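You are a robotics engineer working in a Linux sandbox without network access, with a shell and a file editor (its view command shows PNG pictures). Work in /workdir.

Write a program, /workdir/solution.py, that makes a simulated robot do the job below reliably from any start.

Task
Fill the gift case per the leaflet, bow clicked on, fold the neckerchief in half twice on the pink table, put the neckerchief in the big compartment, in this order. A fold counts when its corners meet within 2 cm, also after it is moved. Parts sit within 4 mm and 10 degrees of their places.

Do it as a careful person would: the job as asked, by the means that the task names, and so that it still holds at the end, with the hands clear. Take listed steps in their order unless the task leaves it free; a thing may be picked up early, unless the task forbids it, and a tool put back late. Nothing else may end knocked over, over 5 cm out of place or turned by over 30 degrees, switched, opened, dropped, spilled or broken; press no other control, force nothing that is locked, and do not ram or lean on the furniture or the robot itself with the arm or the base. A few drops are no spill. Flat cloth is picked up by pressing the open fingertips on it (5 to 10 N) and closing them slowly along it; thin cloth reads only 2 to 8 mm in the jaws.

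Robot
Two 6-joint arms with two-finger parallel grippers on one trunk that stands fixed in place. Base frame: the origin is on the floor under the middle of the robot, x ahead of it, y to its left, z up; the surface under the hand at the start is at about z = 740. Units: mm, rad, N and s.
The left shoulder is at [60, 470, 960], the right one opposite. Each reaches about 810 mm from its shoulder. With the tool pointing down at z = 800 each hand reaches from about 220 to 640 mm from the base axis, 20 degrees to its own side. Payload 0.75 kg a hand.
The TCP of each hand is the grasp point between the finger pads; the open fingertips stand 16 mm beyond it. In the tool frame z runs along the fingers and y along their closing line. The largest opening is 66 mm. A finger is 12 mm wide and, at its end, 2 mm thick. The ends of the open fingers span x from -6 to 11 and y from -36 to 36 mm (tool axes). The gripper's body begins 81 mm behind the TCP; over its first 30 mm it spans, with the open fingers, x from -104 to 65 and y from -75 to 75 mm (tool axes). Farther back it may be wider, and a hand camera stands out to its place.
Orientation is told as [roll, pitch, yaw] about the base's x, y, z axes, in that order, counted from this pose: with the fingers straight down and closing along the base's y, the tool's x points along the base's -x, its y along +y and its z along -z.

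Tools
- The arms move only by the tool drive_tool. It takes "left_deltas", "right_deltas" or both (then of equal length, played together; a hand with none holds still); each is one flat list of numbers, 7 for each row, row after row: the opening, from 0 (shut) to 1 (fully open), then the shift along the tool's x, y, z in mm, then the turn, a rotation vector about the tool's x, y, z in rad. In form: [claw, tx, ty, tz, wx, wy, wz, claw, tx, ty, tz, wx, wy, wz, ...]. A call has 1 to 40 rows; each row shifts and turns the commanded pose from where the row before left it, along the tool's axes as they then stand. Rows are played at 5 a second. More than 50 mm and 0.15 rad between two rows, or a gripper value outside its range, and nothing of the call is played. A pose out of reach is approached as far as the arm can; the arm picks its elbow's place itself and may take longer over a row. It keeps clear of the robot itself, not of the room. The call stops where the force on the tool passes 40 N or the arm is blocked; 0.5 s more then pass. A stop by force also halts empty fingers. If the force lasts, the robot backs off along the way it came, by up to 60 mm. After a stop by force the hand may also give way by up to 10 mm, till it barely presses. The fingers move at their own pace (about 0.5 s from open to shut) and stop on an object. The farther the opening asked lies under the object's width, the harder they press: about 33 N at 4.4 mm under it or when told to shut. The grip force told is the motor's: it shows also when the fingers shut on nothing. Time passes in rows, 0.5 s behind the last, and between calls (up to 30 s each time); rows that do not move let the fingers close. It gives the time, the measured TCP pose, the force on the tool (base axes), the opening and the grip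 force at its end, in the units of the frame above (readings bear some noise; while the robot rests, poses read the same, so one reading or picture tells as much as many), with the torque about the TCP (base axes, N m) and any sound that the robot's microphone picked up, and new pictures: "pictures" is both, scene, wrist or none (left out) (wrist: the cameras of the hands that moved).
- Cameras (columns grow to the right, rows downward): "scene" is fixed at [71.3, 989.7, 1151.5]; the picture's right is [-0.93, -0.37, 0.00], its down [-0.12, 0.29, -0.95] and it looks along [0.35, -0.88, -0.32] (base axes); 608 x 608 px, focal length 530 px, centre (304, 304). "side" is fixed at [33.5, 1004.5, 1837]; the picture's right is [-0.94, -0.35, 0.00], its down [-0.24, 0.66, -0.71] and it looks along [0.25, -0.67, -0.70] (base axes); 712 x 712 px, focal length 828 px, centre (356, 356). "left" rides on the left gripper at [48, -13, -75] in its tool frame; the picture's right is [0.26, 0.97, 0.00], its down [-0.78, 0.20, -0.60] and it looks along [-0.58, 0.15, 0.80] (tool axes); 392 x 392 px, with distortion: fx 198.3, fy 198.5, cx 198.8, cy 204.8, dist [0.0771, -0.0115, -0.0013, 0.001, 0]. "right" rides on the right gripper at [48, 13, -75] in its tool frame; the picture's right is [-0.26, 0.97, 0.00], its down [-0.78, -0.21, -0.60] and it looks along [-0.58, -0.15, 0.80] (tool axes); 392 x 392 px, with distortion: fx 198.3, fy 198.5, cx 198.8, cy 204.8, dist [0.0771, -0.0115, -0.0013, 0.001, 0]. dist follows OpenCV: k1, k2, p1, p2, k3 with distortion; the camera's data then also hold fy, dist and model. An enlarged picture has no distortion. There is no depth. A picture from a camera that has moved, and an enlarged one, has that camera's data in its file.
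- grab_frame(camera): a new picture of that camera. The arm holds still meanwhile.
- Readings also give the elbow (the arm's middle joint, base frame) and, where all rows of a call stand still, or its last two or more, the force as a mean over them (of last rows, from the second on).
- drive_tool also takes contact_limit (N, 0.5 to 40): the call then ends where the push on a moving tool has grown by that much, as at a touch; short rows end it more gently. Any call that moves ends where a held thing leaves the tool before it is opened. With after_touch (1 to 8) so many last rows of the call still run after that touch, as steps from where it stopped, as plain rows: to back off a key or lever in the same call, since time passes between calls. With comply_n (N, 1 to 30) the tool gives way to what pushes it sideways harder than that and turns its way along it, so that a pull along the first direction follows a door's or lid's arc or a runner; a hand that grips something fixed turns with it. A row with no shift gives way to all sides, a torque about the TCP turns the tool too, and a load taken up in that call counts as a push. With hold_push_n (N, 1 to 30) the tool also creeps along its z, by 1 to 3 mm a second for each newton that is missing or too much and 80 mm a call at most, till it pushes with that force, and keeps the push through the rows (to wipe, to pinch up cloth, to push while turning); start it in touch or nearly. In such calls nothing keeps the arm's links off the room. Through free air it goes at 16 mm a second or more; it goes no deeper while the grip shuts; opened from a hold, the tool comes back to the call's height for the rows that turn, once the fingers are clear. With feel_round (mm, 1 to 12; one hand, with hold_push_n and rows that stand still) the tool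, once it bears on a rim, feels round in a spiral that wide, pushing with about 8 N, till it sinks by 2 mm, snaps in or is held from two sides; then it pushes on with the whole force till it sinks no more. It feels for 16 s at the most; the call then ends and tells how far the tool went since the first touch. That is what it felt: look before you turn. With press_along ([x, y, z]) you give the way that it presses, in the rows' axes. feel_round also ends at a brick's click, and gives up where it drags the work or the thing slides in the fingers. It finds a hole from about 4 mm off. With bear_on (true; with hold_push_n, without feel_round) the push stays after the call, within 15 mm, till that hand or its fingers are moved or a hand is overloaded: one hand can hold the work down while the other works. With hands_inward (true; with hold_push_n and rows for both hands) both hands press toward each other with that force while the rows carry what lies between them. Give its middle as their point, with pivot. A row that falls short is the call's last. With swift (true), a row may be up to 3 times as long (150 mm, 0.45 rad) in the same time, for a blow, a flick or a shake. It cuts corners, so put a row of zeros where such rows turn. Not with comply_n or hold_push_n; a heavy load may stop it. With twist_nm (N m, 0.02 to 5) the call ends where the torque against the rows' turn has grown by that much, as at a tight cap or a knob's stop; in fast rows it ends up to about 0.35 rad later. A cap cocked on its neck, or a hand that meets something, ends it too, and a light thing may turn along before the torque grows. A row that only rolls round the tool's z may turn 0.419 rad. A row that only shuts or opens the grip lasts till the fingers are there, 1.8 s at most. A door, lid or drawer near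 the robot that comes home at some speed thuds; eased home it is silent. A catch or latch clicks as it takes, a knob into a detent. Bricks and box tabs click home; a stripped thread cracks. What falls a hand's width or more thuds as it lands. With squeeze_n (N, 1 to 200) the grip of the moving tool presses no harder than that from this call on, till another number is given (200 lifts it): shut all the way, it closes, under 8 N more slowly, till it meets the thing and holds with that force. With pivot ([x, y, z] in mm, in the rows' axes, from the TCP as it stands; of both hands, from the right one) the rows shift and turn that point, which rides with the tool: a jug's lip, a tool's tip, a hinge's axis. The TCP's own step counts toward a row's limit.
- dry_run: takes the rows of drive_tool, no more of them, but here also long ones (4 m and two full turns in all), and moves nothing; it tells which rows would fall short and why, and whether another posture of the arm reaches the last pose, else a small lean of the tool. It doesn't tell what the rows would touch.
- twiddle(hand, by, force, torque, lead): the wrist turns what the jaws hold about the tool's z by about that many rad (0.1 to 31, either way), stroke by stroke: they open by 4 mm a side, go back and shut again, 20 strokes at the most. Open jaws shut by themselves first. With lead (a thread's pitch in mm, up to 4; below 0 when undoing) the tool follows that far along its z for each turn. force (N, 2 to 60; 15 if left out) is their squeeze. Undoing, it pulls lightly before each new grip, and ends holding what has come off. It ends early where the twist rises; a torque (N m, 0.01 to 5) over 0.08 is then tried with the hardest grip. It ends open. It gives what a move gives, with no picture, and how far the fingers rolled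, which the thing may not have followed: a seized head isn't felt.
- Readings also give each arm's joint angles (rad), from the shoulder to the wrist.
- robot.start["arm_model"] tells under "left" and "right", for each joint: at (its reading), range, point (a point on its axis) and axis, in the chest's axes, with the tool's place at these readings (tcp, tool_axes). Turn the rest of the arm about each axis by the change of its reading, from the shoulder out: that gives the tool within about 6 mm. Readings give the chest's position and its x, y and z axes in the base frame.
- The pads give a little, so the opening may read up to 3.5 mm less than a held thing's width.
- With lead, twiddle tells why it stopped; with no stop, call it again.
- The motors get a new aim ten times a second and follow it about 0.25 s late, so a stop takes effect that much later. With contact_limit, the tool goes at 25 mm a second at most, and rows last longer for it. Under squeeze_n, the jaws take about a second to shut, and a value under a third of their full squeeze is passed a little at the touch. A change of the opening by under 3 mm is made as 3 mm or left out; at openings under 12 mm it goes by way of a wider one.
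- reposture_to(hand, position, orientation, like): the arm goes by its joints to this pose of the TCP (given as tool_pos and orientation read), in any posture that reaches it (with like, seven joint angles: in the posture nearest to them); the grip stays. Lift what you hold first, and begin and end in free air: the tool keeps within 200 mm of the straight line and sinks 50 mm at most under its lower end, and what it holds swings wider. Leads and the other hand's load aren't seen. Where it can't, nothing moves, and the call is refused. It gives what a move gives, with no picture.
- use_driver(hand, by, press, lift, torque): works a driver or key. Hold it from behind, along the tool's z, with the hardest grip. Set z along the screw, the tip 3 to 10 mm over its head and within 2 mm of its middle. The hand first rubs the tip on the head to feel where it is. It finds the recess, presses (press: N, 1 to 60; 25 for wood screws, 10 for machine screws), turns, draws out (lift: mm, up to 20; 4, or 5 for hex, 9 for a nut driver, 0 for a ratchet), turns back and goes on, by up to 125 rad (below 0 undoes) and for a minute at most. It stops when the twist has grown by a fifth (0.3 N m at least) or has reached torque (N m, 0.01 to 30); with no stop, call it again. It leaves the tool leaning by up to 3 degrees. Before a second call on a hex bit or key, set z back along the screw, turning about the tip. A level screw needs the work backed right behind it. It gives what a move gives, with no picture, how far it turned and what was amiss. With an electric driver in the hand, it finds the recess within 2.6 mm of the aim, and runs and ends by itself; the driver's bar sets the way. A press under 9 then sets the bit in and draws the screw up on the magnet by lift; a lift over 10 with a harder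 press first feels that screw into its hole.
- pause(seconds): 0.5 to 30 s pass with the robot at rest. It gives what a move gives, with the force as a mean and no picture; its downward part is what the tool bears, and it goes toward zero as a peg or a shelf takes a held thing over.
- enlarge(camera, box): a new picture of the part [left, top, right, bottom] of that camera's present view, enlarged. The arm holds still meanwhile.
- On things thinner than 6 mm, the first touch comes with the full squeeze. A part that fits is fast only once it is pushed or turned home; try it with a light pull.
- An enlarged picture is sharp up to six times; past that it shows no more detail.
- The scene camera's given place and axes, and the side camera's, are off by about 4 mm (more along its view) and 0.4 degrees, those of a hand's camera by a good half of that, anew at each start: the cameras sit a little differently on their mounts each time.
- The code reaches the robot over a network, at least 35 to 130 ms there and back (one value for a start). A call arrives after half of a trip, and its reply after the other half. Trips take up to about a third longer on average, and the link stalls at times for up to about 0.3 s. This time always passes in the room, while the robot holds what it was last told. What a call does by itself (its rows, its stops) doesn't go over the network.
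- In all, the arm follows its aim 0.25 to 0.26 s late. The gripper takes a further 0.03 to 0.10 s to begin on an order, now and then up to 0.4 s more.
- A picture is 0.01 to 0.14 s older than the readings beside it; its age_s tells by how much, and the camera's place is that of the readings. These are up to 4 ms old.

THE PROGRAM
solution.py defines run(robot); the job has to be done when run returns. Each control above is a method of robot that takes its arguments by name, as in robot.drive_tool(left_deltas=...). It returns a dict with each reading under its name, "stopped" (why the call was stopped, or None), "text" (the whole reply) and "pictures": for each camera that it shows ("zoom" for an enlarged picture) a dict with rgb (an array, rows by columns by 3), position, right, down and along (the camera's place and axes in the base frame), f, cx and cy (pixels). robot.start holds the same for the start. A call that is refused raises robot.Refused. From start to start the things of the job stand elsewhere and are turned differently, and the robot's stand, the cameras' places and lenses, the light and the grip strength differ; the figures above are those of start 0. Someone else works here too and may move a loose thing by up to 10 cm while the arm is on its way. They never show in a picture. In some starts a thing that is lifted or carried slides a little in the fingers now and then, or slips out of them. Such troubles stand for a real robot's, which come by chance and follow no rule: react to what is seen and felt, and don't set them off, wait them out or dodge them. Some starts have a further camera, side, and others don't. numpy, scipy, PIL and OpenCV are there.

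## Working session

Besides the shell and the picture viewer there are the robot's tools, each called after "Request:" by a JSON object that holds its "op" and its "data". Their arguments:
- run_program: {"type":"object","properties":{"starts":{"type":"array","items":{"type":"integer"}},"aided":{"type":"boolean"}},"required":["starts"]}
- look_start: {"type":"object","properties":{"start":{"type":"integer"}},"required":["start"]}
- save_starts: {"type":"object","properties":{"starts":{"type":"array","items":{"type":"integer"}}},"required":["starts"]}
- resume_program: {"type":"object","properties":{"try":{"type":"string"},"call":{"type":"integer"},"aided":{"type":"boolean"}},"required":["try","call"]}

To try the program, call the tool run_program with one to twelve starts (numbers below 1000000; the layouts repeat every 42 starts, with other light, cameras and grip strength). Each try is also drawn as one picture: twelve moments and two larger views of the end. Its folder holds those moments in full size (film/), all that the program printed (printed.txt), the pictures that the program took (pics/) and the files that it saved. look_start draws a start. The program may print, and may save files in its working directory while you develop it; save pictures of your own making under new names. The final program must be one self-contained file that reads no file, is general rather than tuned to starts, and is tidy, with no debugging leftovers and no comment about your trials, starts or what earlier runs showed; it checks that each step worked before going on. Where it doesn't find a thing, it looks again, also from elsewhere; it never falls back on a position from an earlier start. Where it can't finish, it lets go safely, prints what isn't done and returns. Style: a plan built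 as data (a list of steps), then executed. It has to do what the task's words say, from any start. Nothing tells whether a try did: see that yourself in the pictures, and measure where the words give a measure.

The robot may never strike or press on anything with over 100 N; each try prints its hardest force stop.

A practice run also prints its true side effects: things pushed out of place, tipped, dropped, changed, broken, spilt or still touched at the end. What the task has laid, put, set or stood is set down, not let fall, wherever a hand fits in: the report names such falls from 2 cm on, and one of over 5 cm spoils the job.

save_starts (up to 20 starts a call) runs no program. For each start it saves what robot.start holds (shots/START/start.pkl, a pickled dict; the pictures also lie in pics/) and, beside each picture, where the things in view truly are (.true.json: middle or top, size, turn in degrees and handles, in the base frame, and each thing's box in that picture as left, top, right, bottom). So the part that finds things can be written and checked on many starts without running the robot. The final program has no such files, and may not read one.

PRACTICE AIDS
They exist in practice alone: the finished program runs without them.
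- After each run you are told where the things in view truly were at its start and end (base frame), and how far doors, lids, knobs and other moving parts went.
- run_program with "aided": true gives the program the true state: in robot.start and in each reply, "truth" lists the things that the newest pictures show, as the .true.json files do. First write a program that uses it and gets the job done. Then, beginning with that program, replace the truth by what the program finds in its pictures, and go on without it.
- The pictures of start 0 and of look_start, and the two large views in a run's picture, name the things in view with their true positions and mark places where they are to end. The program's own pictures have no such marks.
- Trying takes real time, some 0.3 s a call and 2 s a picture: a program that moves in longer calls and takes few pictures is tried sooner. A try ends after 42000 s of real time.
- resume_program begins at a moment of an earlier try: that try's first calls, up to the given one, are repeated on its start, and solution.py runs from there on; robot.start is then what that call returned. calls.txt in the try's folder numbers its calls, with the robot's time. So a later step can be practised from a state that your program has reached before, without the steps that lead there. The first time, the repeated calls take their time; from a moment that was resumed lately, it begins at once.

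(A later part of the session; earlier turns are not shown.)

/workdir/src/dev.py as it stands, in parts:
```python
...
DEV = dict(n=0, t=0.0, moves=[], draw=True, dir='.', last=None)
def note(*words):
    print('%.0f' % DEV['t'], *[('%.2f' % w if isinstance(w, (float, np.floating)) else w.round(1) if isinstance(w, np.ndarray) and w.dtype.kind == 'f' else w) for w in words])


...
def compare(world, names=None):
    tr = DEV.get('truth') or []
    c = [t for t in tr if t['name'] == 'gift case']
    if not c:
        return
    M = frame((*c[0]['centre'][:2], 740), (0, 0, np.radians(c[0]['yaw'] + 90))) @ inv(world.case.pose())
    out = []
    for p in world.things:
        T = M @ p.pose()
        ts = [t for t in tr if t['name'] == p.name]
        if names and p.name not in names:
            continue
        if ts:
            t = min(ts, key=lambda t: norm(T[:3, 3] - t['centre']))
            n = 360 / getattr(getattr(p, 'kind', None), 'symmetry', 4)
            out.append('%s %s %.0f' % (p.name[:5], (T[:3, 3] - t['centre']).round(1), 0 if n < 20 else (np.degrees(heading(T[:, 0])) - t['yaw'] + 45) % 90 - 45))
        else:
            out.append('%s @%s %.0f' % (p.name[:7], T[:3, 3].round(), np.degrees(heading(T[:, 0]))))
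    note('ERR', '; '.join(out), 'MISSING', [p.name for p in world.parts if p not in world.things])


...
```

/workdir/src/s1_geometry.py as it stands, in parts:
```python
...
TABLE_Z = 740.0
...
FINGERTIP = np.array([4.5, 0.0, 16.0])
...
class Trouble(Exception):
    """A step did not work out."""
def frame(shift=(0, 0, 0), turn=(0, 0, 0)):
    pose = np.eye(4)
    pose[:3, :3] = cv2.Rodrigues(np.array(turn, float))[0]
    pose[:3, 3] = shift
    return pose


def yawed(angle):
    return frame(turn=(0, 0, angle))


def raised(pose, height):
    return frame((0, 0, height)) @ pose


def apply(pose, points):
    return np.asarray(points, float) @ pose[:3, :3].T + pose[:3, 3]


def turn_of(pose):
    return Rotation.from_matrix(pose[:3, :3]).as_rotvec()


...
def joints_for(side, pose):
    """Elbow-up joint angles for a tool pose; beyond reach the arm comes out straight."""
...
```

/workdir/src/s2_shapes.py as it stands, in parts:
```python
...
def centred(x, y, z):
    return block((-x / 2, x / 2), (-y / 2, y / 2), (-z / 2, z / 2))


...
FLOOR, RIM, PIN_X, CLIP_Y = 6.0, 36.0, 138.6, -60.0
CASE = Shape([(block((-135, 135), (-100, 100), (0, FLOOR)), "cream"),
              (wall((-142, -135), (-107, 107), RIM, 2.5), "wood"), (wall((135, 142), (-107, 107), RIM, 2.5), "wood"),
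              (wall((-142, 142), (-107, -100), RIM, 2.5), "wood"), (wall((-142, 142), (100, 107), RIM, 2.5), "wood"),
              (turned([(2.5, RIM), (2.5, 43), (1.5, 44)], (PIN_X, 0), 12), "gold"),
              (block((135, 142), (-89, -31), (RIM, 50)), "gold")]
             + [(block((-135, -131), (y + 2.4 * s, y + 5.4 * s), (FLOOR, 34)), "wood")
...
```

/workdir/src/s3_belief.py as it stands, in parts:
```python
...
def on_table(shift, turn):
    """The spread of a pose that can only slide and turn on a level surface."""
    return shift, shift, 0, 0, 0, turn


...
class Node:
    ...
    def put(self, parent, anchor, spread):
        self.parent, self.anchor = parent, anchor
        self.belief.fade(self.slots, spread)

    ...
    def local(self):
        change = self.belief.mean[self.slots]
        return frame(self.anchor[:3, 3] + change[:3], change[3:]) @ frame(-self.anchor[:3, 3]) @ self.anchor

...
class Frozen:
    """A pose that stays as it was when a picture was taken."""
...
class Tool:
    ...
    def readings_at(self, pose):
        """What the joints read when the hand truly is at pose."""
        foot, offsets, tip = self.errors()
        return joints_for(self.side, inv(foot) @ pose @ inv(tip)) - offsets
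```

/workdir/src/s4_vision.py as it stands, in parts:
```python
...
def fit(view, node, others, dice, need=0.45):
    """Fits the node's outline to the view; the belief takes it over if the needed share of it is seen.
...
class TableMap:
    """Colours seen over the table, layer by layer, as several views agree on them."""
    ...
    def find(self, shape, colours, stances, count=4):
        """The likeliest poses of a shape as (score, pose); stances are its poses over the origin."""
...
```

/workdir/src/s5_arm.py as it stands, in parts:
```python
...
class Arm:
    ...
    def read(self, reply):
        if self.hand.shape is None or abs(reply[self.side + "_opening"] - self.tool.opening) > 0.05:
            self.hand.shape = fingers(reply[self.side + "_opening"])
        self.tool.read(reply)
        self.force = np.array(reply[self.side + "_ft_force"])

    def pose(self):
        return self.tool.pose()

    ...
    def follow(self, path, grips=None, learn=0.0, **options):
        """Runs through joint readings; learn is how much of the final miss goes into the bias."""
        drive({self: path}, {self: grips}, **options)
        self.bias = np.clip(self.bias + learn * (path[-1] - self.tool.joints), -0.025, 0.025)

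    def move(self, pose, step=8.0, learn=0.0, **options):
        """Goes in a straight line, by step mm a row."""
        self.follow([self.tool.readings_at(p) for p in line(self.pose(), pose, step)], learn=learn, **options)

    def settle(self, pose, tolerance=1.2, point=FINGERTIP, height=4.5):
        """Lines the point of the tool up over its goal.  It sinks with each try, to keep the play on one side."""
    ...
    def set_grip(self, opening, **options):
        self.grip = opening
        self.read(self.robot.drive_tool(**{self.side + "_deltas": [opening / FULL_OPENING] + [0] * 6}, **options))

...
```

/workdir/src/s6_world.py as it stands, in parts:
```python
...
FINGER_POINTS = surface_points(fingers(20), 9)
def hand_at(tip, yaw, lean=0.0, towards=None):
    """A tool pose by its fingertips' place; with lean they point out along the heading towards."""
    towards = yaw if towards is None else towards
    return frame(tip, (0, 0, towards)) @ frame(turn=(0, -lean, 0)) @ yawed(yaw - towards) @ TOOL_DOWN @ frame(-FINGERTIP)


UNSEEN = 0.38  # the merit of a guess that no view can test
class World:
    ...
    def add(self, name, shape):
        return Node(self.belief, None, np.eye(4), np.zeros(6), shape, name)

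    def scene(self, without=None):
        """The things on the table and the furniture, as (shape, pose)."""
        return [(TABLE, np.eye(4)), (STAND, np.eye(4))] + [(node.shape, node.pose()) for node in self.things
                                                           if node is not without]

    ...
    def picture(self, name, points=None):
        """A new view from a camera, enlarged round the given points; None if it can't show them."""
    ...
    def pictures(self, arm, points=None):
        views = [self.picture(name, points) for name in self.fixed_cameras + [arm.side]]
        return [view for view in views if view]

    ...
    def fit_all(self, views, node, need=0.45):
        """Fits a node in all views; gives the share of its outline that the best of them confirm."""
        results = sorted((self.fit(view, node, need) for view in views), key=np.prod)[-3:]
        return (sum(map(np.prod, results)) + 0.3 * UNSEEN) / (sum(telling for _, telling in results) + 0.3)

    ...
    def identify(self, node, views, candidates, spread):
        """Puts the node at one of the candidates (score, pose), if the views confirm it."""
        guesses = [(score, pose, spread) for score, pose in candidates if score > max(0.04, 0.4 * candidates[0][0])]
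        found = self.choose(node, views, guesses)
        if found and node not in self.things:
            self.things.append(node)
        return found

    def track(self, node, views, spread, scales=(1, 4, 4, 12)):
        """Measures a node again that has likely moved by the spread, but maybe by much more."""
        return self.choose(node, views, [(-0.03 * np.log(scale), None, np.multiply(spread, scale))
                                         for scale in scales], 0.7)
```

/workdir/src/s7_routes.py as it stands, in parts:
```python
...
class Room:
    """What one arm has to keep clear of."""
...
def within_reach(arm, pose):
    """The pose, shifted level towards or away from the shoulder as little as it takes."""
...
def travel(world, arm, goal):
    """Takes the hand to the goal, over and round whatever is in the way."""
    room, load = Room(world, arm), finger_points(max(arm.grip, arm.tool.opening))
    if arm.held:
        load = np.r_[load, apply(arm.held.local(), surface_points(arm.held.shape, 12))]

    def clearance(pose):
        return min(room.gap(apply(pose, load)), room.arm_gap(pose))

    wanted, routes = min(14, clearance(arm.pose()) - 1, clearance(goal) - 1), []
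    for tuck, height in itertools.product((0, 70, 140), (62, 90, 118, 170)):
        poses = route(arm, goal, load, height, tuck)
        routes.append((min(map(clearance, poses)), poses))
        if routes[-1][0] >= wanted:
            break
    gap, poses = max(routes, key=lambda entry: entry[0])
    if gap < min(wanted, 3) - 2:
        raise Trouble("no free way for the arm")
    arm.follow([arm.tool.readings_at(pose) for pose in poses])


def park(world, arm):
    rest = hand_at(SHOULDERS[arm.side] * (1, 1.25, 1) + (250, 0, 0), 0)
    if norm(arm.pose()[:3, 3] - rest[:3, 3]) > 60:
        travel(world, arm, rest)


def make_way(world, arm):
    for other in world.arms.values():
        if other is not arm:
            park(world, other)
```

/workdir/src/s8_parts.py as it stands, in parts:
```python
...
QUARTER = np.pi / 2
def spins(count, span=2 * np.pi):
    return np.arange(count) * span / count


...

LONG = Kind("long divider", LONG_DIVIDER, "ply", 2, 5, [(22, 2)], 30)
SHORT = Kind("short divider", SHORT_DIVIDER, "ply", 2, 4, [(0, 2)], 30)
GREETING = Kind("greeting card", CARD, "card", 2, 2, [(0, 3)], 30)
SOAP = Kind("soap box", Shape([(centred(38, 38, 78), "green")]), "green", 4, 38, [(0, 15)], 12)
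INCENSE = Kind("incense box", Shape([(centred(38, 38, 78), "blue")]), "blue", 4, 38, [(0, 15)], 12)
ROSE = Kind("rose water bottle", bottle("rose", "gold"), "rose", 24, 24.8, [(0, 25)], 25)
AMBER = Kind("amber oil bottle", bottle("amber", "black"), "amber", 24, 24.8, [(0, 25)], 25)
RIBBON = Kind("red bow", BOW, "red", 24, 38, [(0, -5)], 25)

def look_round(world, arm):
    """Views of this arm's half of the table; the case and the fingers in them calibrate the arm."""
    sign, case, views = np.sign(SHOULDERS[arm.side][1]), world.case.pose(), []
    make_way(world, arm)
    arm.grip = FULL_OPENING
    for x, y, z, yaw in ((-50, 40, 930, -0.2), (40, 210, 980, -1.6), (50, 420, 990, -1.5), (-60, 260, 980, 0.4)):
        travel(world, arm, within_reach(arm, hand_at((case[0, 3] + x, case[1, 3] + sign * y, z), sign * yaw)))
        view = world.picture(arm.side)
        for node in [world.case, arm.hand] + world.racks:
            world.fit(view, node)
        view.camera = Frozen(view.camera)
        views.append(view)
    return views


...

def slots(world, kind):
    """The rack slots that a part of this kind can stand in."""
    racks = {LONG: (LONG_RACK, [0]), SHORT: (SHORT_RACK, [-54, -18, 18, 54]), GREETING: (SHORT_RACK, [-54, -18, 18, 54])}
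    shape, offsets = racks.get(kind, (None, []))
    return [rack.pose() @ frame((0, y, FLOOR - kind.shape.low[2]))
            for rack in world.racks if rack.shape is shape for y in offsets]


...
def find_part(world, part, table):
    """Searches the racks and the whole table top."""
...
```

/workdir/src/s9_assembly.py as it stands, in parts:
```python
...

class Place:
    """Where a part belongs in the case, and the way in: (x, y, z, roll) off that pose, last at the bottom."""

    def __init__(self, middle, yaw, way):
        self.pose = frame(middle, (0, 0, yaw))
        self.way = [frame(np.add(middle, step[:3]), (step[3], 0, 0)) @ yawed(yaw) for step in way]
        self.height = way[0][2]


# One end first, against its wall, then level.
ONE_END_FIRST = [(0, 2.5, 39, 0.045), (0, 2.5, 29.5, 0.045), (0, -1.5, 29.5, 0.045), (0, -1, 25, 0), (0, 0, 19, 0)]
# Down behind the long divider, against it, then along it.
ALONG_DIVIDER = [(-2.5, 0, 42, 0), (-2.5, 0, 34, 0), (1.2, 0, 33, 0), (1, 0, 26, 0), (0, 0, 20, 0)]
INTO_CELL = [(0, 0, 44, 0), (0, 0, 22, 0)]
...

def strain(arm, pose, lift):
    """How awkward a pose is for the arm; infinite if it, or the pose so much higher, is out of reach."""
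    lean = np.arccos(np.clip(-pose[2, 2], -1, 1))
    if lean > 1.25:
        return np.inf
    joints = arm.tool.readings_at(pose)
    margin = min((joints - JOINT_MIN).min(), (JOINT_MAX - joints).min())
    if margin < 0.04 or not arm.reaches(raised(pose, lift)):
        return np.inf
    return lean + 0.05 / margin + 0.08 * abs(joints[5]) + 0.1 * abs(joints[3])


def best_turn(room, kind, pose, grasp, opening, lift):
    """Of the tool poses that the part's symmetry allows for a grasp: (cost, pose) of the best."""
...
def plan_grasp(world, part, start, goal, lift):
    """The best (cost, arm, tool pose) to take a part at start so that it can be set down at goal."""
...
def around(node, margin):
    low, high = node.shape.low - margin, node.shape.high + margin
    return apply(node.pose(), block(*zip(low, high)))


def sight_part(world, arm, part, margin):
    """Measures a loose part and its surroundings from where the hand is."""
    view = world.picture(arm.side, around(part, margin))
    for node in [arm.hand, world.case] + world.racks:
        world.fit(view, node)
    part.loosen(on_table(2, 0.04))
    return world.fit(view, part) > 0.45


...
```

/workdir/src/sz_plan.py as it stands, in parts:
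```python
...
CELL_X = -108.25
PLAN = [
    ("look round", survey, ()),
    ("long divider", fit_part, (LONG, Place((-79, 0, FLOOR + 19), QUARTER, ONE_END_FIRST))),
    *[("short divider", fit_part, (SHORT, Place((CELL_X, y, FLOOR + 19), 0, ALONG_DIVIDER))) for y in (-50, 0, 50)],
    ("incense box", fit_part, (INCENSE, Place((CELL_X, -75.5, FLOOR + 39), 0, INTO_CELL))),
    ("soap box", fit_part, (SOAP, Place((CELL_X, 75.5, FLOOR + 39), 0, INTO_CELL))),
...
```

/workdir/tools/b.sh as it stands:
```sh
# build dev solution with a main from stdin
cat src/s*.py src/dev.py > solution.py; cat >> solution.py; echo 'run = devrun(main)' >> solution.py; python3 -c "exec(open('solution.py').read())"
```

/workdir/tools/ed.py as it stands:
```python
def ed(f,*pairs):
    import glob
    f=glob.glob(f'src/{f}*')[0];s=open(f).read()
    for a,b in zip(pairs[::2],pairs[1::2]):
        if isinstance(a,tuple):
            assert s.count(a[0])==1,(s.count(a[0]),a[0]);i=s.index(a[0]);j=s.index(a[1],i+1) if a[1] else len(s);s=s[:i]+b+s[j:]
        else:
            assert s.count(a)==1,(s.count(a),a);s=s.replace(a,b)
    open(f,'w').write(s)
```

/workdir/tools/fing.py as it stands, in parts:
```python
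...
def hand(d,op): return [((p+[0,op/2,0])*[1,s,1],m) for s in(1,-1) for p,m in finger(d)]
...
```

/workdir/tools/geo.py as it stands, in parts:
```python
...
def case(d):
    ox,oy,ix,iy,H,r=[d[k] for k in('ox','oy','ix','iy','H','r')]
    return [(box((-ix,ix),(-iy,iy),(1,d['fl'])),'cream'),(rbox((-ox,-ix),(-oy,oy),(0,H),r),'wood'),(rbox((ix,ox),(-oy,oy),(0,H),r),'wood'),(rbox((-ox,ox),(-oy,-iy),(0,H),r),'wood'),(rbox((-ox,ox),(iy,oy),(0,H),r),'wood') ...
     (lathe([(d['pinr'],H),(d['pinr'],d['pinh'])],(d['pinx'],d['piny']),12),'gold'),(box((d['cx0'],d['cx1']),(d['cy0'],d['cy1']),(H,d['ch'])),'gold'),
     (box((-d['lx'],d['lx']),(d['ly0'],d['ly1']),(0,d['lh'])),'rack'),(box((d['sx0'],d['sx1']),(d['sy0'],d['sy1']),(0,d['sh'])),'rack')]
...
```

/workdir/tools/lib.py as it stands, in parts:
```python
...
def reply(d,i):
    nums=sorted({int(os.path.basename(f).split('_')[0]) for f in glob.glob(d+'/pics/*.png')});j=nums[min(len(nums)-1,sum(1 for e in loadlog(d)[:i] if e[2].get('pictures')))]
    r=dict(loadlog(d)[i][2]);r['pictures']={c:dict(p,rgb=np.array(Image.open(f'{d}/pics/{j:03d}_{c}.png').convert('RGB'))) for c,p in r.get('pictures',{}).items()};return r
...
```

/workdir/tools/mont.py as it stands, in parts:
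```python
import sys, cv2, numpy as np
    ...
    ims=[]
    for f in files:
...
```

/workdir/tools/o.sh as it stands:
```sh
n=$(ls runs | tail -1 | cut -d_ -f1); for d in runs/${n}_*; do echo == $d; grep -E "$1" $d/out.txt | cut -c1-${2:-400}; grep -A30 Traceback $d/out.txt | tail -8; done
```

```bash
cd /workdir; python3 - <<'E'
import sys;sys.path.insert(0,'tools')
from ed import ed
ed('s8',('    for x, y, z, yaw in ((-50','def slots'),'''    for x, y, z, yaw in LOOKOUTS:
        travel(world, arm, within_reach(arm, hand_at((case[0, 3] + x, case[1, 3] + sign * y, z), sign * yaw)))
        view = world.picture(arm.side)
        world.track(world.case, [view], np.zeros(6))
        world.fit(view, arm.hand)
        view.camera = Frozen(view.camera)
        views.append(view)
    return views


def find_case(world):
    views = [world.first_views[name] for name in world.fixed_cameras + list(world.arms)]
    world.case = world.add("gift case", CASE)
    facing_leaflet = [(np.eye(4), np.radians(np.arange(-80, 81, 10)))]
    for _ in range(2):
        candidates = TableMap(views).find(CASE, ["cream", "wood"], facing_leaflet, 2)
        if world.identify(world.case, views[:-2], candidates * 3, on_table(20, 0.12)):
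            return
        for arm in world.arms.values():
            park(world, arm)
        views = [world.picture(name) for name in world.fixed_cameras + list(world.arms)]
    raise Trouble("the gift case is not to be seen")


''','def look_round(','''# Fingertip places (ahead of the case, aside from it, height) and turns of the hand.
LOOKOUTS = ((-50, 40, 930, -0.2), (-120, -10, 865, -1.5), (40, 210, 980, -1.6), (50, 420, 990, -1.5),
            (-130, 250, 920, -1.0), (-60, 260, 980, 0.4))


def look_round(''')
ed('s9',('class Place:','def strain'),'''class Place:
    """Where a part belongs in the case.

    It meets its opening between the two heights of mouth, over that place; there the hand stirs by
    so many mm.  At the bottom it is pressed home by so many mm of the arm's give.
    """

    def __init__(self, middle, yaw, mouth, stir=0.0, press=1.0):
        self.pose, self.mouth, self.stir, self.press = frame(middle, (0, 0, yaw)), mouth, stir, press
        self.height = mouth[0] + 5


''',('def sight_part(',None),'''def sight_landmarks(world, arm, views):
    """Brings the case, and with it the arm's calibration, up to date."""
    world.track(world.case, views, on_table(0.8, 0.006))
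    for node in world.racks + [part for part in world.parts if part.place and part.kind in (LONG, SHORT)]:
        world.fit_all(views, node, 0.55)
    if not arm.held:
        world.fit_all([view for view in views if view.camera.name == arm.side], arm.hand, 0.55)


def check_loose_parts(world, views):
    """Finds those parts again that have been moved."""
    gone = [part for part in world.parts if part in world.things and not part.parent
            and world.fit_all(views, part, np.inf) < UNSEEN - 0.05]
    if gone:
        note("GONE", [part.name for part in gone])  # DEV
        world.things = [node for node in world.things if node not in gone]
        table = TableMap(views, world.scene()[2:])
        for part in gone:
            find_part(world, part, table)


def take(world, part, goal, lift):
    """Picks the part up so that it can be set down at the goal; gives the arm that holds it."""
    kind = part.kind
    cost, arm, pose = plan_grasp(world, part, part.pose(), goal, lift)
    if arm is None:
        raise Trouble("no way to grasp it")
    note("take", part.name, arm.side, cost, np.degrees(joints_for(arm.side, pose)), np.degrees(np.arccos(-pose[2, 2])))  # DEV
    grasp = inv(part.pose()) @ pose
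    make_way(world, arm)
    arm.grip = kind.width + 18
    above = apply(part.pose(), part.shape.points)[:, 2].max() + 14 - apply(pose, FINGERTIP)[2]
    travel(world, arm, within_reach(arm, raised(pose, TABLE_Z + 135 - pose[2, 3])))
    views = world.pictures(arm)
    sight_landmarks(world, arm, views)
    check_loose_parts(world, views)
    if part not in world.things or norm((part.pose() @ grasp - pose)[:3, 3]) > 8:
        raise Trouble("it has been moved")
    travel(world, arm, within_reach(arm, raised(pose, above)))
    views = world.pictures(arm, around(part, 25))
    sight_landmarks(world, arm, views)
    if not world.track(part, views, on_table(2, 0.05)):
        world.things.remove(part)
        raise Trouble("it is not where it was")
    compare(world, [part.name])  # DEV
    if norm(turn_of(inv(pose) @ part.pose() @ grasp)) > 0.2 or norm((part.pose() @ grasp - pose)[:3, 3]) > 10:
        raise Trouble("it has been moved")
    pose = part.pose() @ grasp
    arm.settle(raised(pose, above - 9), 1.6)
    arm.settle(pose, 1.5, height=1.5)
    arm.set_grip(0, squeeze_n=kind.squeeze)
    note("gripped", arm.tool.opening)  # DEV
    if abs(arm.tool.opening - kind.width + 1) > 4.5 or arm.tool.opening < 0.3:
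        raise Trouble("the fingers missed it")
    held = inv(grasp)
    held[[0, 2], 3] = (inv(arm.pose()) @ part.pose())[[0, 2], 3]
    part.put(arm.tool, held, (1.5, 0.3, 1.5, 0.015, 0.04, 0.015))
    arm.held = part
    arm.move(raised(arm.pose(), 20))
    return arm


def sight_held(world, arm, place):
    """Measures the held part and the case together."""
    part = arm.held
    views = world.pictures(arm, np.r_[around(part, 5), apply(world.case.pose() @ place.pose, centred(70, 70, 30))])
    sight_landmarks(world, arm, views)
    if arm.tool.opening < 0.3 or not world.track(part, views, (1, 0.05, 1, 0.002, 0.025, 0.002)):
        raise Trouble("it is not in the hand")
    note("held", world.belief.mean[part.slots] * [1, 1, 1, 57, 57, 57])  # DEV
    compare(world, [part.name])  # DEV


def misfit(world, part, place):
    """How far the part is off its place: (shift in the case's axes, angle)."""
    pose = inv(world.case.pose()) @ part.pose()
    turns = spins(120 if part.kind.symmetry > 4 else part.kind.symmetry)
    return (pose - place.pose)[:3, 3], min(norm(turn_of(inv(place.pose @ yawed(a)) @ pose)) for a in turns)


def insert(world, arm, place):
    """One try at leading the held part into its place; tells whether it is in."""
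    part, kind = arm.held, arm.held.kind
    goal = world.case.pose() @ place.pose
    pose = best_turn(Room(world, arm), kind, goal, inv(part.local()), kind.width + 8, place.height)[1]
    if pose is None:
        raise Trouble("its place is out of reach")
    spin = inv(goal) @ pose @ part.local()

    def tool_at(height):
        return raised(world.case.pose() @ place.pose @ spin @ inv(part.local()), height)

    travel(world, arm, within_reach(arm, tool_at(place.height + 6)))
    sight_held(world, arm, place)
    top, bottom = place.mouth
    arm.settle(tool_at(top), point=part.local()[:3, 3])
    heights = np.arange(top, bottom, -0.45 if place.stir else -4.0)
    path = [frame(place.stir * np.array([np.cos(k), np.sin(k), 0])) @ tool_at(h) for k, h in enumerate(heights)]
    arm.follow([arm.tool.readings_at(pose) for pose in path + [tool_at(bottom), tool_at(bottom - 2)]])
    note("entered", (arm.pose() - tool_at(bottom - 2))[:3, 3], arm.force)  # DEV
    entered = arm.pose()[2, 3] < tool_at(bottom + 2.5)[2, 3]
    if entered and kind in (LONG, SHORT):
        sight_held(world, arm, place)
        shift, angle = misfit(world, part, place)
        note("misfit", shift, np.degrees(angle))  # DEV
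        entered = norm(shift[:2]) < 2.5 and shift[2] < bottom + 3 and angle * part.shape.radius < 4
    if entered:
        arm.move(tool_at(-place.press), step=4)
        note("down", (arm.pose() - tool_at(0))[:3, 3], arm.force, arm.heard)  # DEV
        entered = arm.pose()[2, 3] < tool_at(3.5)[2, 3]
    if not entered:
        arm.move(within_reach(arm, raised(arm.pose(), (tool_at(top + 6) - arm.pose())[2, 3])), step=5)
    return entered


def release(world, arm):
    """Opens the fingers and draws them up off the part."""
    part = arm.held
    part.put(None, part.pose(), (1.5, 1.5, 1.5, 0.02, 0.02, 0.02))
    arm.held = None
    arm.set_grip(part.kind.width + 9)
    height = apply(part.pose(), part.shape.points)[:, 2].max() + 15 - apply(arm.pose(), FINGER_POINTS)[:, 2].min()
    arm.move(within_reach(arm, raised(arm.pose(), height)))


def seat(world, arm, place):
    part = arm.held
    if not any(insert(world, arm, place) for _ in range(5)):
        raise Trouble("it does not go in")
    release(world, arm)
    views = world.pictures(arm, around(part, 30))
    sight_landmarks(world, arm, views)
    part.put(world.case, inv(world.case.pose()) @ part.pose(), np.zeros(6))
    seen = world.track(part, views, (1.5, 1.5, 1.5, 0.02, 0.02, 0.02))
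    shift, angle = misfit(world, part, place)
    note("SEATED", part.name, seen, shift, np.degrees(angle), "true", true_misfit(part, place))  # DEV
    part.place = place


def fit_part(world, kind, place):
    part = next(p for p in world.parts if p.kind is kind and p.place is None)
    for _ in range(3):
        try:
            arm = take(world, part, world.case.pose() @ place.pose, place.height)
            break
        except Trouble as trouble:
            note("TROUBLE", trouble)  # DEV
            if "moved" not in str(trouble) or part not in world.things:
                raise
    seat(world, arm, place)
''')
ed('sz',('    ("long divider"',None),'''    ("long divider", fit_part, (LONG, Place((-79, 0, FLOOR + 19), QUARTER, (34, 23), stir=2.2))),
    *[("short divider", fit_part, (SHORT, Place((CELL_X, y, FLOOR + 19), 0, (41, 23), stir=2.2)))
      for y in (-50, 0, 50)],
    ("incense box", fit_part, (INCENSE, Place((CELL_X, -75.5, FLOOR + 39), 0, (42, 20)))),
    ("soap box", fit_part, (SOAP, Place((CELL_X, 75.5, FLOOR + 39), 0, (42, 20)))),
    ("amber oil bottle", fit_part, (AMBER, Place((CELL_X, -25, FLOOR + 45), 0, (42, 20)))),
    ("rose water bottle", fit_part, (ROSE, Place((CELL_X, 25, FLOOR + 45), 0, (42, 20)))),
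    ("greeting card", fit_part, (GREETING, Place((PIN_X, CLIP_Y, RIM + 21), QUARTER, (17, 8), stir=1.5, press=3))),
    ("bow", fit_part, (RIBBON, Place((PIN_X, 0, RIM + 12), 0, (11, 3), stir=1.5, press=7))),
]
''')
ed('s5','''        self.force = np.array(reply[self.side + "_ft_force"])
''','''        self.force = np.array(reply[self.side + "_ft_force"])
        self.heard = [l for l in reply.get("text", "").split("\\n") if not l.startswith(("left_", "right_", "chest", "time"))]
''')
ed('s7','''    wanted, routes = min(14, clearance(arm.pose()) - 1, clearance(goal) - 1), []
    for tuck, height in itertools.product((0, 70, 140), (62, 90, 118, 170)):
''','''    wanted, routes = min(14, clearance(arm.pose()) - 1, clearance(goal) - 1), []
    lowest = 0 if norm((goal - arm.pose())[:2, 3]) < 20 else 62
    for tuck, height in itertools.product((0, 70, 140), (lowest, 90, 118, 170)):
''')
ed('dev','''        if names and p.name not in names:
''','''        if names and (p.name not in names or p is not next(x for x in world.parts if x.name == p.name and not x.place)):
''')
E
cat >> src/dev.py <<'E'


def true_misfit(part, place):
    tr = DEV.get('truth') or []
    c = [t for t in tr if t['name'] == 'gift case']
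    ts = [t for t in tr if t['name'] == part.name]
    if not c or not ts:
        return None
    M = inv(frame((*c[0]['centre'][:2], 740), (0, 0, np.radians(c[0]['yaw'] + 90))))
    t = min(ts, key=lambda t: norm(apply(M, t['centre']) - place.pose[:3, 3]))
    return '%s yaw %s tilt %s case %s %s' % ((apply(M, t['centre']) - place.pose[:3, 3]).round(1), t['yaw'], t.get('tilt'), c[0]['centre'][:2], c[0]['yaw'])


def all_steps(robot, first=0, last=99):
    world = DEV['world'] = World(robot)
    for name, f, a in PLAN[:1] + PLAN[max(first, 1):last]:
        note('STEP', name)
        f(world, *a)
E
python3 - <<'E'
import sys;sys.path.insert(0,'/workdir/tools')
import os;os.chdir('/workdir')
from ed import ed
ed('dev',"""                DEV['truth'] = r['truth']
""","""                new = {t['name'] for t in r['truth']}
                same = DEV.get('truth_t') == DEV['t']
                DEV['truth'] = r['truth'] + [t for t in DEV.get('truth') or [] if t['name'] not in new or (same and t['centre'] not in [u.get('centre') for u in r['truth']] if 'centre' in t else False)]
                DEV['truth_t'] = DEV['t']
""")
E
sh tools/b.sh <<'E'
main=all_steps
E
```

```text
(no output)
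```

Request:
{"op": "run_program", "data": {"starts": [6,0,1,2], "aided": true}}

```text
start 6: the program ran to its end; ended at 272 s after 182 calls; force stops 0; side effects: none; picture: runs/018_start6/film.png
truly, at the start (base frame, mm): long divider middle [415.0, 202.0, 765.0], turned 0.0 degrees; short divider middle [285.0, 333.0, 765.0], turned -90.0 degrees; short divider middle [285.0, 297.0, 765.0], turned -90.0 degrees; short divider middle [285.0, 261.0, 765.0], turned -90.0 degrees; greeting card middle [285.0, 369.0, 767.0], turned 0.0 degrees; soap box middle [480.0, 416.0, 779.0], turned 10.0 degrees; rose water bottle middle [722.0, 339.0, 785.0], turned 175.0 degrees; amber oil bottle middle [609.0, 175.0, 785.0], turned -69.0 degrees; incense box middle [618.0, 265.0, 779.0], turned 105.0 degrees; red bow middle [475.0, 271.0, 752.0], turned -138.0 degrees; neckerchief middle [437.0, -290.0, 740.0], its own corners [[325.0, -77.0, 740.0], [224.0, -402.0, 740.0], [549.0, -503.0, 740.0], [650.0, -178.0, 740.0]], 100% lying open; pink table top [580.0, -70.0, 740.0], turned -90.0 degrees; big compartment top [447.0, 45.0, 746.0], turned -90.0 degrees; gift case middle [415.0, 45.0, 765.0], turned -90.0 degrees
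truly, at the end (base frame, mm): long divider middle [335.0, 49.0, 765.0], turned -91.0 degrees; short divider middle [307.0, 100.0, 765.0], turned -91.0 degrees; short divider middle [304.0, 0.0, 765.0], turned -90.0 degrees; short divider middle [305.0, 50.0, 765.0], turned -91.0 degrees; greeting card middle [285.0, 369.0, 767.0], turned 0.0 degrees; soap box middle [480.0, 416.0, 779.0], turned 10.0 degrees; rose water bottle middle [722.0, 339.0, 785.0], turned 175.0 degrees; amber oil bottle middle [609.0, 175.0, 785.0], turned -69.0 degrees; incense box middle [618.0, 265.0, 779.0], turned 105.0 degrees; red bow middle [475.0, 271.0, 752.0], turned -138.0 degrees; neckerchief middle [437.0, -290.0, 740.0], its own corners [[325.0, -77.0, 740.0], [224.0, -402.0, 740.0], [549.0, -503.0, 740.0], [650.0, -178.0, 740.0]], 100% lying open; pink table top [580.0, -70.0, 740.0], turned -90.0 degrees; big compartment top [445.0, 47.0, 746.0], turned -91.0 degrees; gift case middle [414.0, 48.0, 765.0], turned -91.0 degrees; gift case leaflet middle [770.0, -54.0, 873.0], turned -88.0 degrees

start 0: the program ran to its end; ended at 370 s after 257 calls; force stops 0; side effects: none; picture: runs/018_start0/film.png
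truly, at the start (base frame, mm): long divider middle [478.0, 289.0, 759.0], turned 167.0 degrees; short divider middle [285.0, 333.0, 765.0], turned -90.0 degrees; short divider middle [285.0, 297.0, 765.0], turned -90.0 degrees; short divider middle [285.0, 261.0, 765.0], turned -90.0 degrees; greeting card middle [285.0, 369.0, 767.0], turned 0.0 degrees; soap box middle [436.0, 408.0, 779.0], turned 125.0 degrees; rose water bottle middle [622.0, 142.0, 785.0], turned 11.0 degrees; amber oil bottle middle [340.0, 460.0, 785.0], turned 117.0 degrees; incense box middle [641.0, 432.0, 779.0], turned -112.0 degrees; red bow middle [688.0, 268.0, 752.0], turned 171.0 degrees; neckerchief middle [443.0, -317.0, 740.0], its own corners [[266.0, -155.0, 740.0], [281.0, -494.0, 740.0], [620.0, -479.0, 740.0], [605.0, -140.0, 740.0]], 100% lying open; pink table top [580.0, -70.0, 740.0], turned -90.0 degrees; big compartment top [447.0, 45.0, 746.0], turned -90.0 degrees; gift case middle [415.0, 45.0, 765.0], turned -90.0 degrees
truly, at the end (base frame, mm): long divider middle [337.0, 45.0, 765.0], turned 90.0 degrees; short divider middle [307.0, 45.0, 765.0], turned -90.0 degrees; short divider middle [308.0, -5.0, 765.0], turned -90.0 degrees; short divider middle [307.0, 95.0, 765.0], turned -89.0 degrees; greeting card middle [285.0, 369.0, 767.0], turned 0.0 degrees; soap box middle [310.0, 118.0, 785.0], turned 0.0 degrees; rose water bottle middle [306.0, 69.0, 791.0], turned -50.0 degrees; amber oil bottle middle [308.0, 19.0, 791.0], turned 42.0 degrees; incense box middle [309.0, -31.0, 785.0], turned 180.0 degrees; red bow middle [688.0, 268.0, 752.0], turned 171.0 degrees; neckerchief middle [443.0, -317.0, 740.0], its own corners [[266.0, -155.0, 740.0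], [281.0, -494.0, 740.0], [620.0, -479.0, 740.0], [605.0, -140.0, 740.0]], 100% lying open; pink table top [580.0, -70.0, 740.0], turned -90.0 degrees; big compartment top [447.0, 45.0, 746.0], turned -90.0 degrees; gift case middle [416.0, 45.0, 765.0], turned -90.0 degrees

start 1: the program ran to its end; ended at 76 s after 38 calls; force stops 0; side effects: none; picture: runs/018_start1/film.png
truly, at the start (base frame, mm): long divider middle [415.0, 202.0, 765.0], turned 0.0 degrees; short divider middle [285.0, 333.0, 765.0], turned -90.0 degrees; short divider middle [285.0, 297.0, 765.0], turned -90.0 degrees; short divider middle [285.0, 261.0, 765.0], turned -90.0 degrees; greeting card middle [285.0, 369.0, 767.0], turned 0.0 degrees; soap box middle [642.0, 387.0, 779.0], turned -51.0 degrees; rose water bottle middle [327.0, 462.0, 785.0], turned -22.0 degrees; amber oil bottle middle [364.0, 338.0, 785.0], turned 147.0 degrees; incense box middle [543.0, 365.0, 779.0], turned -153.0 degrees; red bow middle [650.0, 154.0, 752.0], turned 178.0 degrees; neckerchief middle [415.0, -256.0, 740.0], its own corners [[257.0, -75.0, 740.0], [234.0, -414.0, 740.0], [573.0, -437.0, 740.0], [596.0, -98.0, 740.0]], 100% lying open; pink table top [580.0, -70.0, 740.0], turned -90.0 degrees; big compartment top [447.0, 45.0, 746.0], turned -90.0 degrees; gift case middle [415.0, 45.0, 765.0], turned -90.0 degrees
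truly, at the end (base frame, mm): long divider middle [415.0, 202.0, 765.0], turned 0.0 degrees; short divider middle [285.0, 333.0, 765.0], turned -90.0 degrees; short divider middle [285.0, 297.0, 765.0], turned -90.0 degrees; short divider middle [285.0, 261.0, 765.0], turned -90.0 degrees; greeting card middle [285.0, 369.0, 767.0], turned 0.0 degrees; soap box middle [642.0, 387.0, 779.0], turned -51.0 degrees; rose water bottle middle [327.0, 462.0, 785.0], turned -22.0 degrees; amber oil bottle middle [364.0, 338.0, 785.0], turned 147.0 degrees; incense box middle [543.0, 365.0, 779.0], turned -153.0 degrees; red bow middle [650.0, 154.0, 752.0], turned 178.0 degrees; neckerchief middle [415.0, -256.0, 740.0], its own corners [[257.0, -75.0, 740.0], [234.0, -414.0, 740.0], [573.0, -437.0, 740.0], [596.0, -98.0, 740.0]], 100% lying open; pink table top [580.0, -70.0, 740.0], turned -90.0 degrees; big compartment top [447.0, 45.0, 746.0], turned -90.0 degrees; gift case middle [415.0, 45.0, 765.0], turned -90.0 degrees; gift case leaflet middle [800.0, -11.0, 873.0], turned -89.0 degrees

start 2: the program ran to its end; ended at 223 s after 135 calls; force stops 0; side effects: wg short2 is still touched; picture: runs/018_start2/film.png
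truly, at the start (base frame, mm): long divider middle [415.0, 202.0, 765.0], turned 0.0 degrees; short divider middle [285.0, 333.0, 765.0], turned -90.0 degrees; short divider middle [285.0, 297.0, 765.0], turned -90.0 degrees; short divider middle [285.0, 261.0, 765.0], turned -90.0 degrees; greeting card middle [285.0, 369.0, 767.0], turned 0.0 degrees; soap box middle [607.0, 222.0, 779.0], turned -27.0 degrees; rose water bottle middle [262.0, 216.0, 785.0], turned -51.0 degrees; amber oil bottle middle [616.0, 100.0, 785.0], turned -101.0 degrees; incense box middle [536.0, 399.0, 779.0], turned -3.0 degrees; red bow middle [424.0, 315.0, 752.0], turned 129.0 degrees; neckerchief middle [470.0, -294.0, 740.0], its own corners [[274.0, -155.0, 740.0], [331.0, -490.0, 740.0], [666.0, -433.0, 740.0], [609.0, -98.0, 740.0]], 100% lying open; pink table top [580.0, -70.0, 740.0], turned -90.0 degrees; big compartment top [447.0, 45.0, 746.0], turned -90.0 degrees; gift case middle [415.0, 45.0, 765.0], turned -90.0 degrees
truly, at the end (base frame, mm): long divider middle [336.0, 46.0, 765.0], turned -90.0 degrees; short divider middle [306.0, -4.0, 765.0], turned -90.0 degrees; short divider middle [285.0, 297.0, 765.0], turned -90.0 degrees; short divider middle [307.0, 46.0, 811.0], turned 91.0 degrees; greeting card middle [285.0, 369.0, 767.0], turned 0.0 degrees; soap box middle [607.0, 222.0, 779.0], turned -27.0 degrees; rose water bottle middle [262.0, 216.0, 785.0], turned -51.0 degrees; amber oil bottle middle [616.0, 100.0, 785.0], turned -101.0 degrees; incense box middle [536.0, 399.0, 779.0], turned -3.0 degrees; red bow middle [424.0, 315.0, 752.0], turned 129.0 degrees; neckerchief middle [470.0, -294.0, 740.0], its own corners [[274.0, -155.0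, 740.0], [331.0, -490.0, 740.0], [666.0, -433.0, 740.0], [609.0, -98.0, 740.0]], 100% lying open; big compartment top [446.0, 45.0, 746.0], turned -90.0 degrees; gift case middle [415.0, 45.0, 765.0], turned -90.0 degrees
```

```bash
cd /workdir; sh tools/o.sh 'ERR|SEATED|TROUBLE|GONE|STOP|entered|misfit|down|real' 200
```

```text
== runs/018_start0
51 ERR gift  [  0.   0. -25.] 0; leaflet @[680. -20. 740.] -0; long ra @[415. 202. 740.] 0; short r @[285. 315. 740.] 1; soap  [-1.   2.1  0. ] -4; incen [1.2 2.3 0. ] 0; rose  [1.2 0.5 0. ] 0; amber 
74 ERR long  [1.1 1.  0. ] -0 MISSING []
85 ERR long  [ 0.5 -0.5  0.5] -0 MISSING []
95 entered [-0.   0.3 -0.7] [ 0.7 -2.3  1.2]
95 ERR long  [-0.  -0.1  0.4] -0 MISSING []
95 misfit [-0.  -0.1 20.4] 0.22
98 down [-0.  -0.2  0.3] [ 0.3 -0.1  1.5] ["left joints allow a turn about the tool's z of: [2.443, -3.491]"]
101 SEATED long divider True [ 0.1 -0.2 -0.1] 0.40 true [0. 0. 0.] yaw 90.0 tilt 0 case [415.0, 45.0] -90.0
112 ERR short [-0.4  0.4  0. ] -0 MISSING []
123 ERR short [ 0.5 -0.5  0.6] -1 MISSING []
136 entered [ 0.3  0.5 -1.8] [-0.1  1.4  1.3]
136 ERR short [ 0.3 -1.5 -0.4] -1 MISSING []
136 misfit [ 0.5 -0.5 18.6] 0.76
139 down [-0.   0.3  0. ] [ 0.7 -0.3  4.4] ["left joints allow a turn about the tool's z of: [4.189, -1.92]"]
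143 SEATED short divider True [ 0.1 -0.1  0.1] 0.66 true [0.2 0.  0. ] yaw -90.0 tilt 0 case [415.0, 46.0] -90.0
153 ERR short [-0.4  1.9  0. ] 0 MISSING []
162 ERR short [ 0.5 -0.7  0. ] -0 MISSING []
176 entered [-0.2 -0.2  0.6] [-0.7  2.3  0.6]
176 ERR short [-0.2 -0.2  0.5] -0 MISSING []
176 misfit [ 0.1 -0.2 21.5] 0.25
180 down [-0.4  0.   0.9] [ 0.1 -1.7  2.1] ["left joints allow a turn about the tool's z of: [4.014, -1.92]"]
182 SEATED short divider True [-0.2 -0.2 -0. ] 0.39 true [-0.8  0.   0. ] yaw -90.0 tilt 0 case [415.0, 46.0] -90.0
191 ERR short [0.3 0.5 0. ] -0 MISSING []
203 ERR short [-0.6  0.2  1.2] 0 MISSING []
216 entered [ 1.1 -1.3  2.8] [-1.2  1.8  2.1]
216 ERR short [-0.8 -0.2  0.4] -0 MISSING []
216 misfit [ 0.5 -0.2 23.4] 1.17
220 down [-0.6  0.5  0.7] [-1.1  0.9  3. ] ["left joints allow a turn about the tool's z of: [4.014, -1.92]"]
223 SEATED short divider True [-0.2  0.2  0.1] 0.75 true [-0.8  0.   0. ] yaw -89.0 tilt 0 case [416.0, 45.0] -90.0
234 ERR incen [3.1 0.8 0. ] -0 MISSING []
247 ERR incen [-0.4  0.3  0.7] 0 MISSING []
254 entered [ 1.6 -0.6  2.3] [0.6 0.8 1.3]
256 down [ 1.6 -0.4  0.4] [-0.1 -0.5  0.3] ["left joints allow a turn about the tool's z of: [2.443, -3.491]"]
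259 SEATED incense box True [ 1.7 -0.7  0.1] 0.63 true [ 1.2 -0.5  0. ] yaw 180.0 tilt 0 case [416.0, 45.0] -90.0
271 ERR soap  [1.2 1.2 0. ] -1 MISSING []
286 ERR soap  [ 0.9 -0.4  0.3] 0 MISSING []
294 entered [ 1.3 -1.   1.8] [-0.4 -0.1  0.6]
296 down [ 2.2 -1.3  0.4] [ 0.8 -1.5  0.8] ["left joints allow a turn about the tool's z of: [2.443, -3.665]"]
299 SEATED soap box True [ 2.  -1.2  0.3] 0.43 true [ 2.2 -2.5  0. ] yaw 0.0 tilt 0 case [416.0, 45.0] -90.0
309 ERR amber [1.5 0.4 0. ] 0 MISSING []
323 ERR amber [0.5 0.6 1.7] 0 MISSING []
331 entered [ 0.8  0.4 -0.1] [ 0.3 -0.3  0. ]
333 down [0.8 0.3 1.4] [ 0.4 -1.2  3.4] ["left joints allow a turn about the tool's z of: [2.793, -3.142]"]
336 SEATED amber oil bottle True [ 0.9 -0.2  1. ] 0.96 true [ 0.2 -1.   0. ] yaw 42.0 tilt 0 case [416.0, 45.0] -90.0
344 ERR rose  [ 1.6 -0.8  0. ] 0 MISSING []
357 ERR rose  [0.8 0.1 1. ] 0 MISSING []
364 entered [-0.3 -0.9  0.8] [ 0.9 -0.2  1.1]
366 down [-0.5 -0.6  0.7] [-0.2 -0.6  0. ] ["left joints allow a turn about the tool's z of: [2.094, -3.84]"]
369 SEATED rose water bottle True [-1.7 -1.   0.8] 0.28 true [-1.8 -1.   0. ] yaw -50.0 tilt 0 case [416.0, 45.0] -90.0
369 TROUBLE no way to grasp it
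real 428.64653635025024 cpu 75.418447678
    ~^^^^^^^^^^^
  File "solution.py", line 1337, in fit_part
    arm = take(world, part, world.case.pose() @ place.pose, place.height)
  File "solution.py", line 1220, in take
    raise Trouble("no way to grasp it")
<run_path>.Trouble: no way to grasp it

real 428.64653635025024 cpu 75.418447678
== runs/018_start1
53 ERR gift  [ -0.  -0. -25.] 0; leaflet @[707. -11. 740.] 1; long ra @[420. 178. 740.] -0; short r @[284. 316. 740.] -0; soap  [3.9 2.7 0. ] 27; incen [1.8 2.  0. ] -0; rose  [0.4 2.7 0. ] 0; amber [
76 TROUBLE it is not where it was
real 89.76396632194519 cpu 26.703362872
    ~^^^^^^^^^^^
  File "solution.py", line 1337, in fit_part
    arm = take(world, part, world.case.pose() @ place.pose, place.height)
  File "solution.py", line 1237, in take
    raise Trouble("it is not where it was")
<run_path>.Trouble: it is not where it was

real 89.76396632194519 cpu 26.703362872
== runs/018_start2
52 ERR gift  [  0.   0. -25.] 0; leaflet @[689. 109. 740.] -1; long ra @[416. 200. 740.] -0; short r @[286. 314. 740.] 0; soap  [ 1.1 -1.5  0. ] -1; incen [ 1.9 -1.1  0. ] -5; rose  [ 0.7 -1.3  0. ] 0
73 ERR long  [ 0.4 -0.4  0. ] 0 MISSING []
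84 ERR long  [ 0.4 -0.5  0.7] -0 MISSING []
94 entered [ 0.4  0.8 -1.9] [-1.   1.2  0.9]
94 ERR long  [0.5 0.3 0.3] -0 MISSING []
94 misfit [ 0.5  0.3 19.3] 0.69
97 down [ 0.5 -0.2 -0. ] [-0.2  0.   4.2] ["left joints allow a turn about the tool's z of: [2.443, -3.665]"]
100 SEATED long divider True [-0.4  0.5  0.9] 0.59 true [ 0. -1.  0.] yaw -90.0 tilt 0 case [415.0, 46.0] -90.0
110 ERR short [1.4 1.8 0. ] -1 MISSING []
122 ERR short [-0.  -0.2  0.7] -0 MISSING []
135 entered [-0.9  1.2 -0.9] [-0.5  2.6  0.2]
135 ERR short [ 0.3 -1.7 -0.2] 0 MISSING []
135 misfit [-0.5  0.3 19.8] 0.25
139 down [-0.8  1.  -0.1] [-0.3  0.5  3.4] ["left joints allow a turn about the tool's z of: [4.014, -1.92]"]
141 SEATED short divider True [-0.4  0.5  0.3] 0.96 true [ 0.1 -0.9  0. ] yaw -90.0 tilt 0 case [414.0, 47.0] -91.0
153 ERR short [1.7 2.9 0. ] -1 MISSING []
169 ERR short [-0.5  1.4  0.4] -2 MISSING []
183 entered [-2.8 -2.7  6.1] [-3.8  3.5  7.4]
186 ERR short [0.2 0.5 0.4] -1 MISSING []
200 entered [-3.7 -4.9  4.9] [-5.   4.7  7.9]
204 ERR short [ 0.5 -2.4  0.2] -0 MISSING []
218 entered [-0.6 -0.4 -0.3] [-4.   5.   1.7]
218 ERR short [ 0.7 -1.9  0.6] 0 MISSING []
218 misfit [-0.   0.1 20.6] 0.16
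221 down [ 0.8 -1.8 10. ] [-5.4  8.1 15.7] ["left joints allow a turn about the tool's z of: [3.665, -2.269]"]
real 268.20734882354736 cpu 42.009551197
  File "solution.py", line 1321, in <genexpr>
    if not any(insert(world, arm, place) for _ in range(5)):
               ~~~~~~^^^^^^^^^^^^^^^^^^^
  File "solution.py", line 1280, in insert
    raise Trouble("its place is out of reach")
<run_path>.Trouble: its place is out of reach

real 268.20734882354736 cpu 42.009551197
== runs/018_start6
55 ERR gift  [  0.   0. -25.] 0; leaflet @[678. -59. 740.] 3; long ra @[413. 202. 740.] -0; short r @[284. 316. 740.] 0; soap  [0.2 1.5 0. ] 0; incen [0.3 1.9 0. ] 35; rose  [0.8 0.5 0. ] 0; amber [-0
76 ERR long  [ 0.3 -0.1  0. ] -0 MISSING []
88 ERR long  [ 0.7 -0.9  0.5] 0 MISSING []
97 entered [-0.7  0.8  1.4] [ 0.9 -1.8  0.7]
97 ERR long  [ 0.3 -0.3  0.4] -0 MISSING []
97 misfit [-0.7 -0.3 21.4] 5.04
102 ERR long  [ 0.3 -0.2  0.3] -0 MISSING []
112 entered [-0.3  1.2 -1.4] [ 0.1  0.2 -0.5]
112 ERR long  [-0.2 -0.8  0.2] 0 MISSING []
112 misfit [-0.2  0.2 20.2] 0.28
116 down [-0.5  0.7  0.3] [ 0.6 -0.7  2.6] ["left joints allow a turn about the tool's z of: [2.443, -3.491]"]
118 SEATED long divider True [-0.4  0.3  0.2] 0.57 true [0. 1. 0.] yaw -90.0 tilt 0 case [414.0, 46.0] -90.0
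129 ERR short [-2.1  0.7  0. ] 0 MISSING []
141 ERR short [ 0.  -0.9  0. ] -1 MISSING []
154 entered [-1.1  1.9 -1.9] [-0.8  2.4  1.7]
154 ERR short [-0.7  0.1  0.4] -1 MISSING []
154 misfit [-0.6  0.2 19.4] 0.44
158 down [-0.8  0.5 -0.1] [-0.4 -0.1  3.2] ["left joints allow a turn about the tool's z of: [4.014, -1.92]"]
161 SEATED short divider True [-0.3  0.2  0.1] 0.83 true [0.1 0.1 0. ] yaw -90.0 tilt 0 case [414.0, 47.0] -91.0
170 ERR short [2.2 2.6 0. ] -1 MISSING []
180 ERR short [-0.4  0.8  0.1] -1 MISSING []
195 entered [-4.5 -2.8  2.9] [-4.5  4.7  7.8]
195 ERR short [ 0.2 -0.1 -0.3] -1 MISSING []
195 misfit [-1.5 -3.  26.7] 24.41
202 ERR short [-0.3  0.6  0.2] -1 MISSING []
216 entered [-0.7  0.9 -1.2] [-2.   2.6  2.2]
216 ERR short [0.4 0.3 0.1] -1 MISSING []
216 misfit [-0.4  0.4 20.1] 0.22
220 down [-0.6 -0.3  0.5] [-1.5  3.3  2.1] ["left joints allow a turn about the tool's z of: [3.665, -2.269]"]
223 SEATED short divider True [-0.   0.1  0.2] 0.43 true [-0.8  0.1  0. ] yaw -90.0 tilt 0 case [414.0, 47.0] -91.0
232 ERR short [2.  2.4 0. ] -0 MISSING []
243 ERR short [0.1 0.3 0.6] -1 MISSING []
256 entered [0.4 0.5 0.9] [0.  0.4 2. ]
256 ERR short [ 0.   0.5 -0.2] -0 MISSING []
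256 misfit [ 0.4 -0.4 21.8] 0.43
259 down [0.1 0.9 0.2] [-1.6  2.1  5.7] ["left joints allow a turn about the tool's z of: [4.014, -2.094]"]
262 SEATED short divider True [0.  0.5 0.2] 0.48 true [0.4 0.1 0. ] yaw -91.0 tilt 0 case [414.0, 48.0] -91.0
272 TROUBLE it is not where it was
real 328.8720796108246 cpu 53.294975059
    ~^^^^^^^^^^^
  File "solution.py", line 1337, in fit_part
    arm = take(world, part, world.case.pose() @ place.pose, place.height)
  File "solution.py", line 1237, in take
    raise Trouble("it is not where it was")
<run_path>.Trouble: it is not where it was

real 328.8720796108246 cpu 53.294975059
```

```bash
cd /workdir; d=runs/018_start2; grep -E '^(14[1-9]|1[5-9].|2..) (take|settle|held|gripped)' $d/out.txt | cut -c1-120 | head -14; python3 tools/mont.py tmp/m.png 3 500 $(ls $d/v*.jpg | tail -3) $(ls $d/film/* | tail -2)
```

```text
141 take short divider left 0.96 [-43.3  15.7 130.8   0.   33.6 137. ] 0.00
156 settle 1 [-0.6  0.1  0. ] [ 0.4  3.7 -4.8]
159 settle 1 [ 1.7  0.1 -0.5] [ 2.2 -2.4  4.6]
159 gripped 2.90
169 held [ 0.1 -0.1  0.4 -0.1 -0.   0.5]
174 settle 2 [-0.1  0.1 -1. ] [3.8 0.4 3.3]
186 held [ -1.1  -0.   -1.   -0.  -20.    0.6]
191 settle 1 [-0.3 -0.1  0. ] [ 4.1  2.4 -2.9]
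204 held [ -1.8  -0.4  -3.1  -0.7 -42.3   0.8]
208 settle 1 [ 0.6 -1.2 -0.6] [-4.8  3.2  2.9]
218 held [ -1.7  -0.3  -3.6  -0.6 -42.3   0.8]
```

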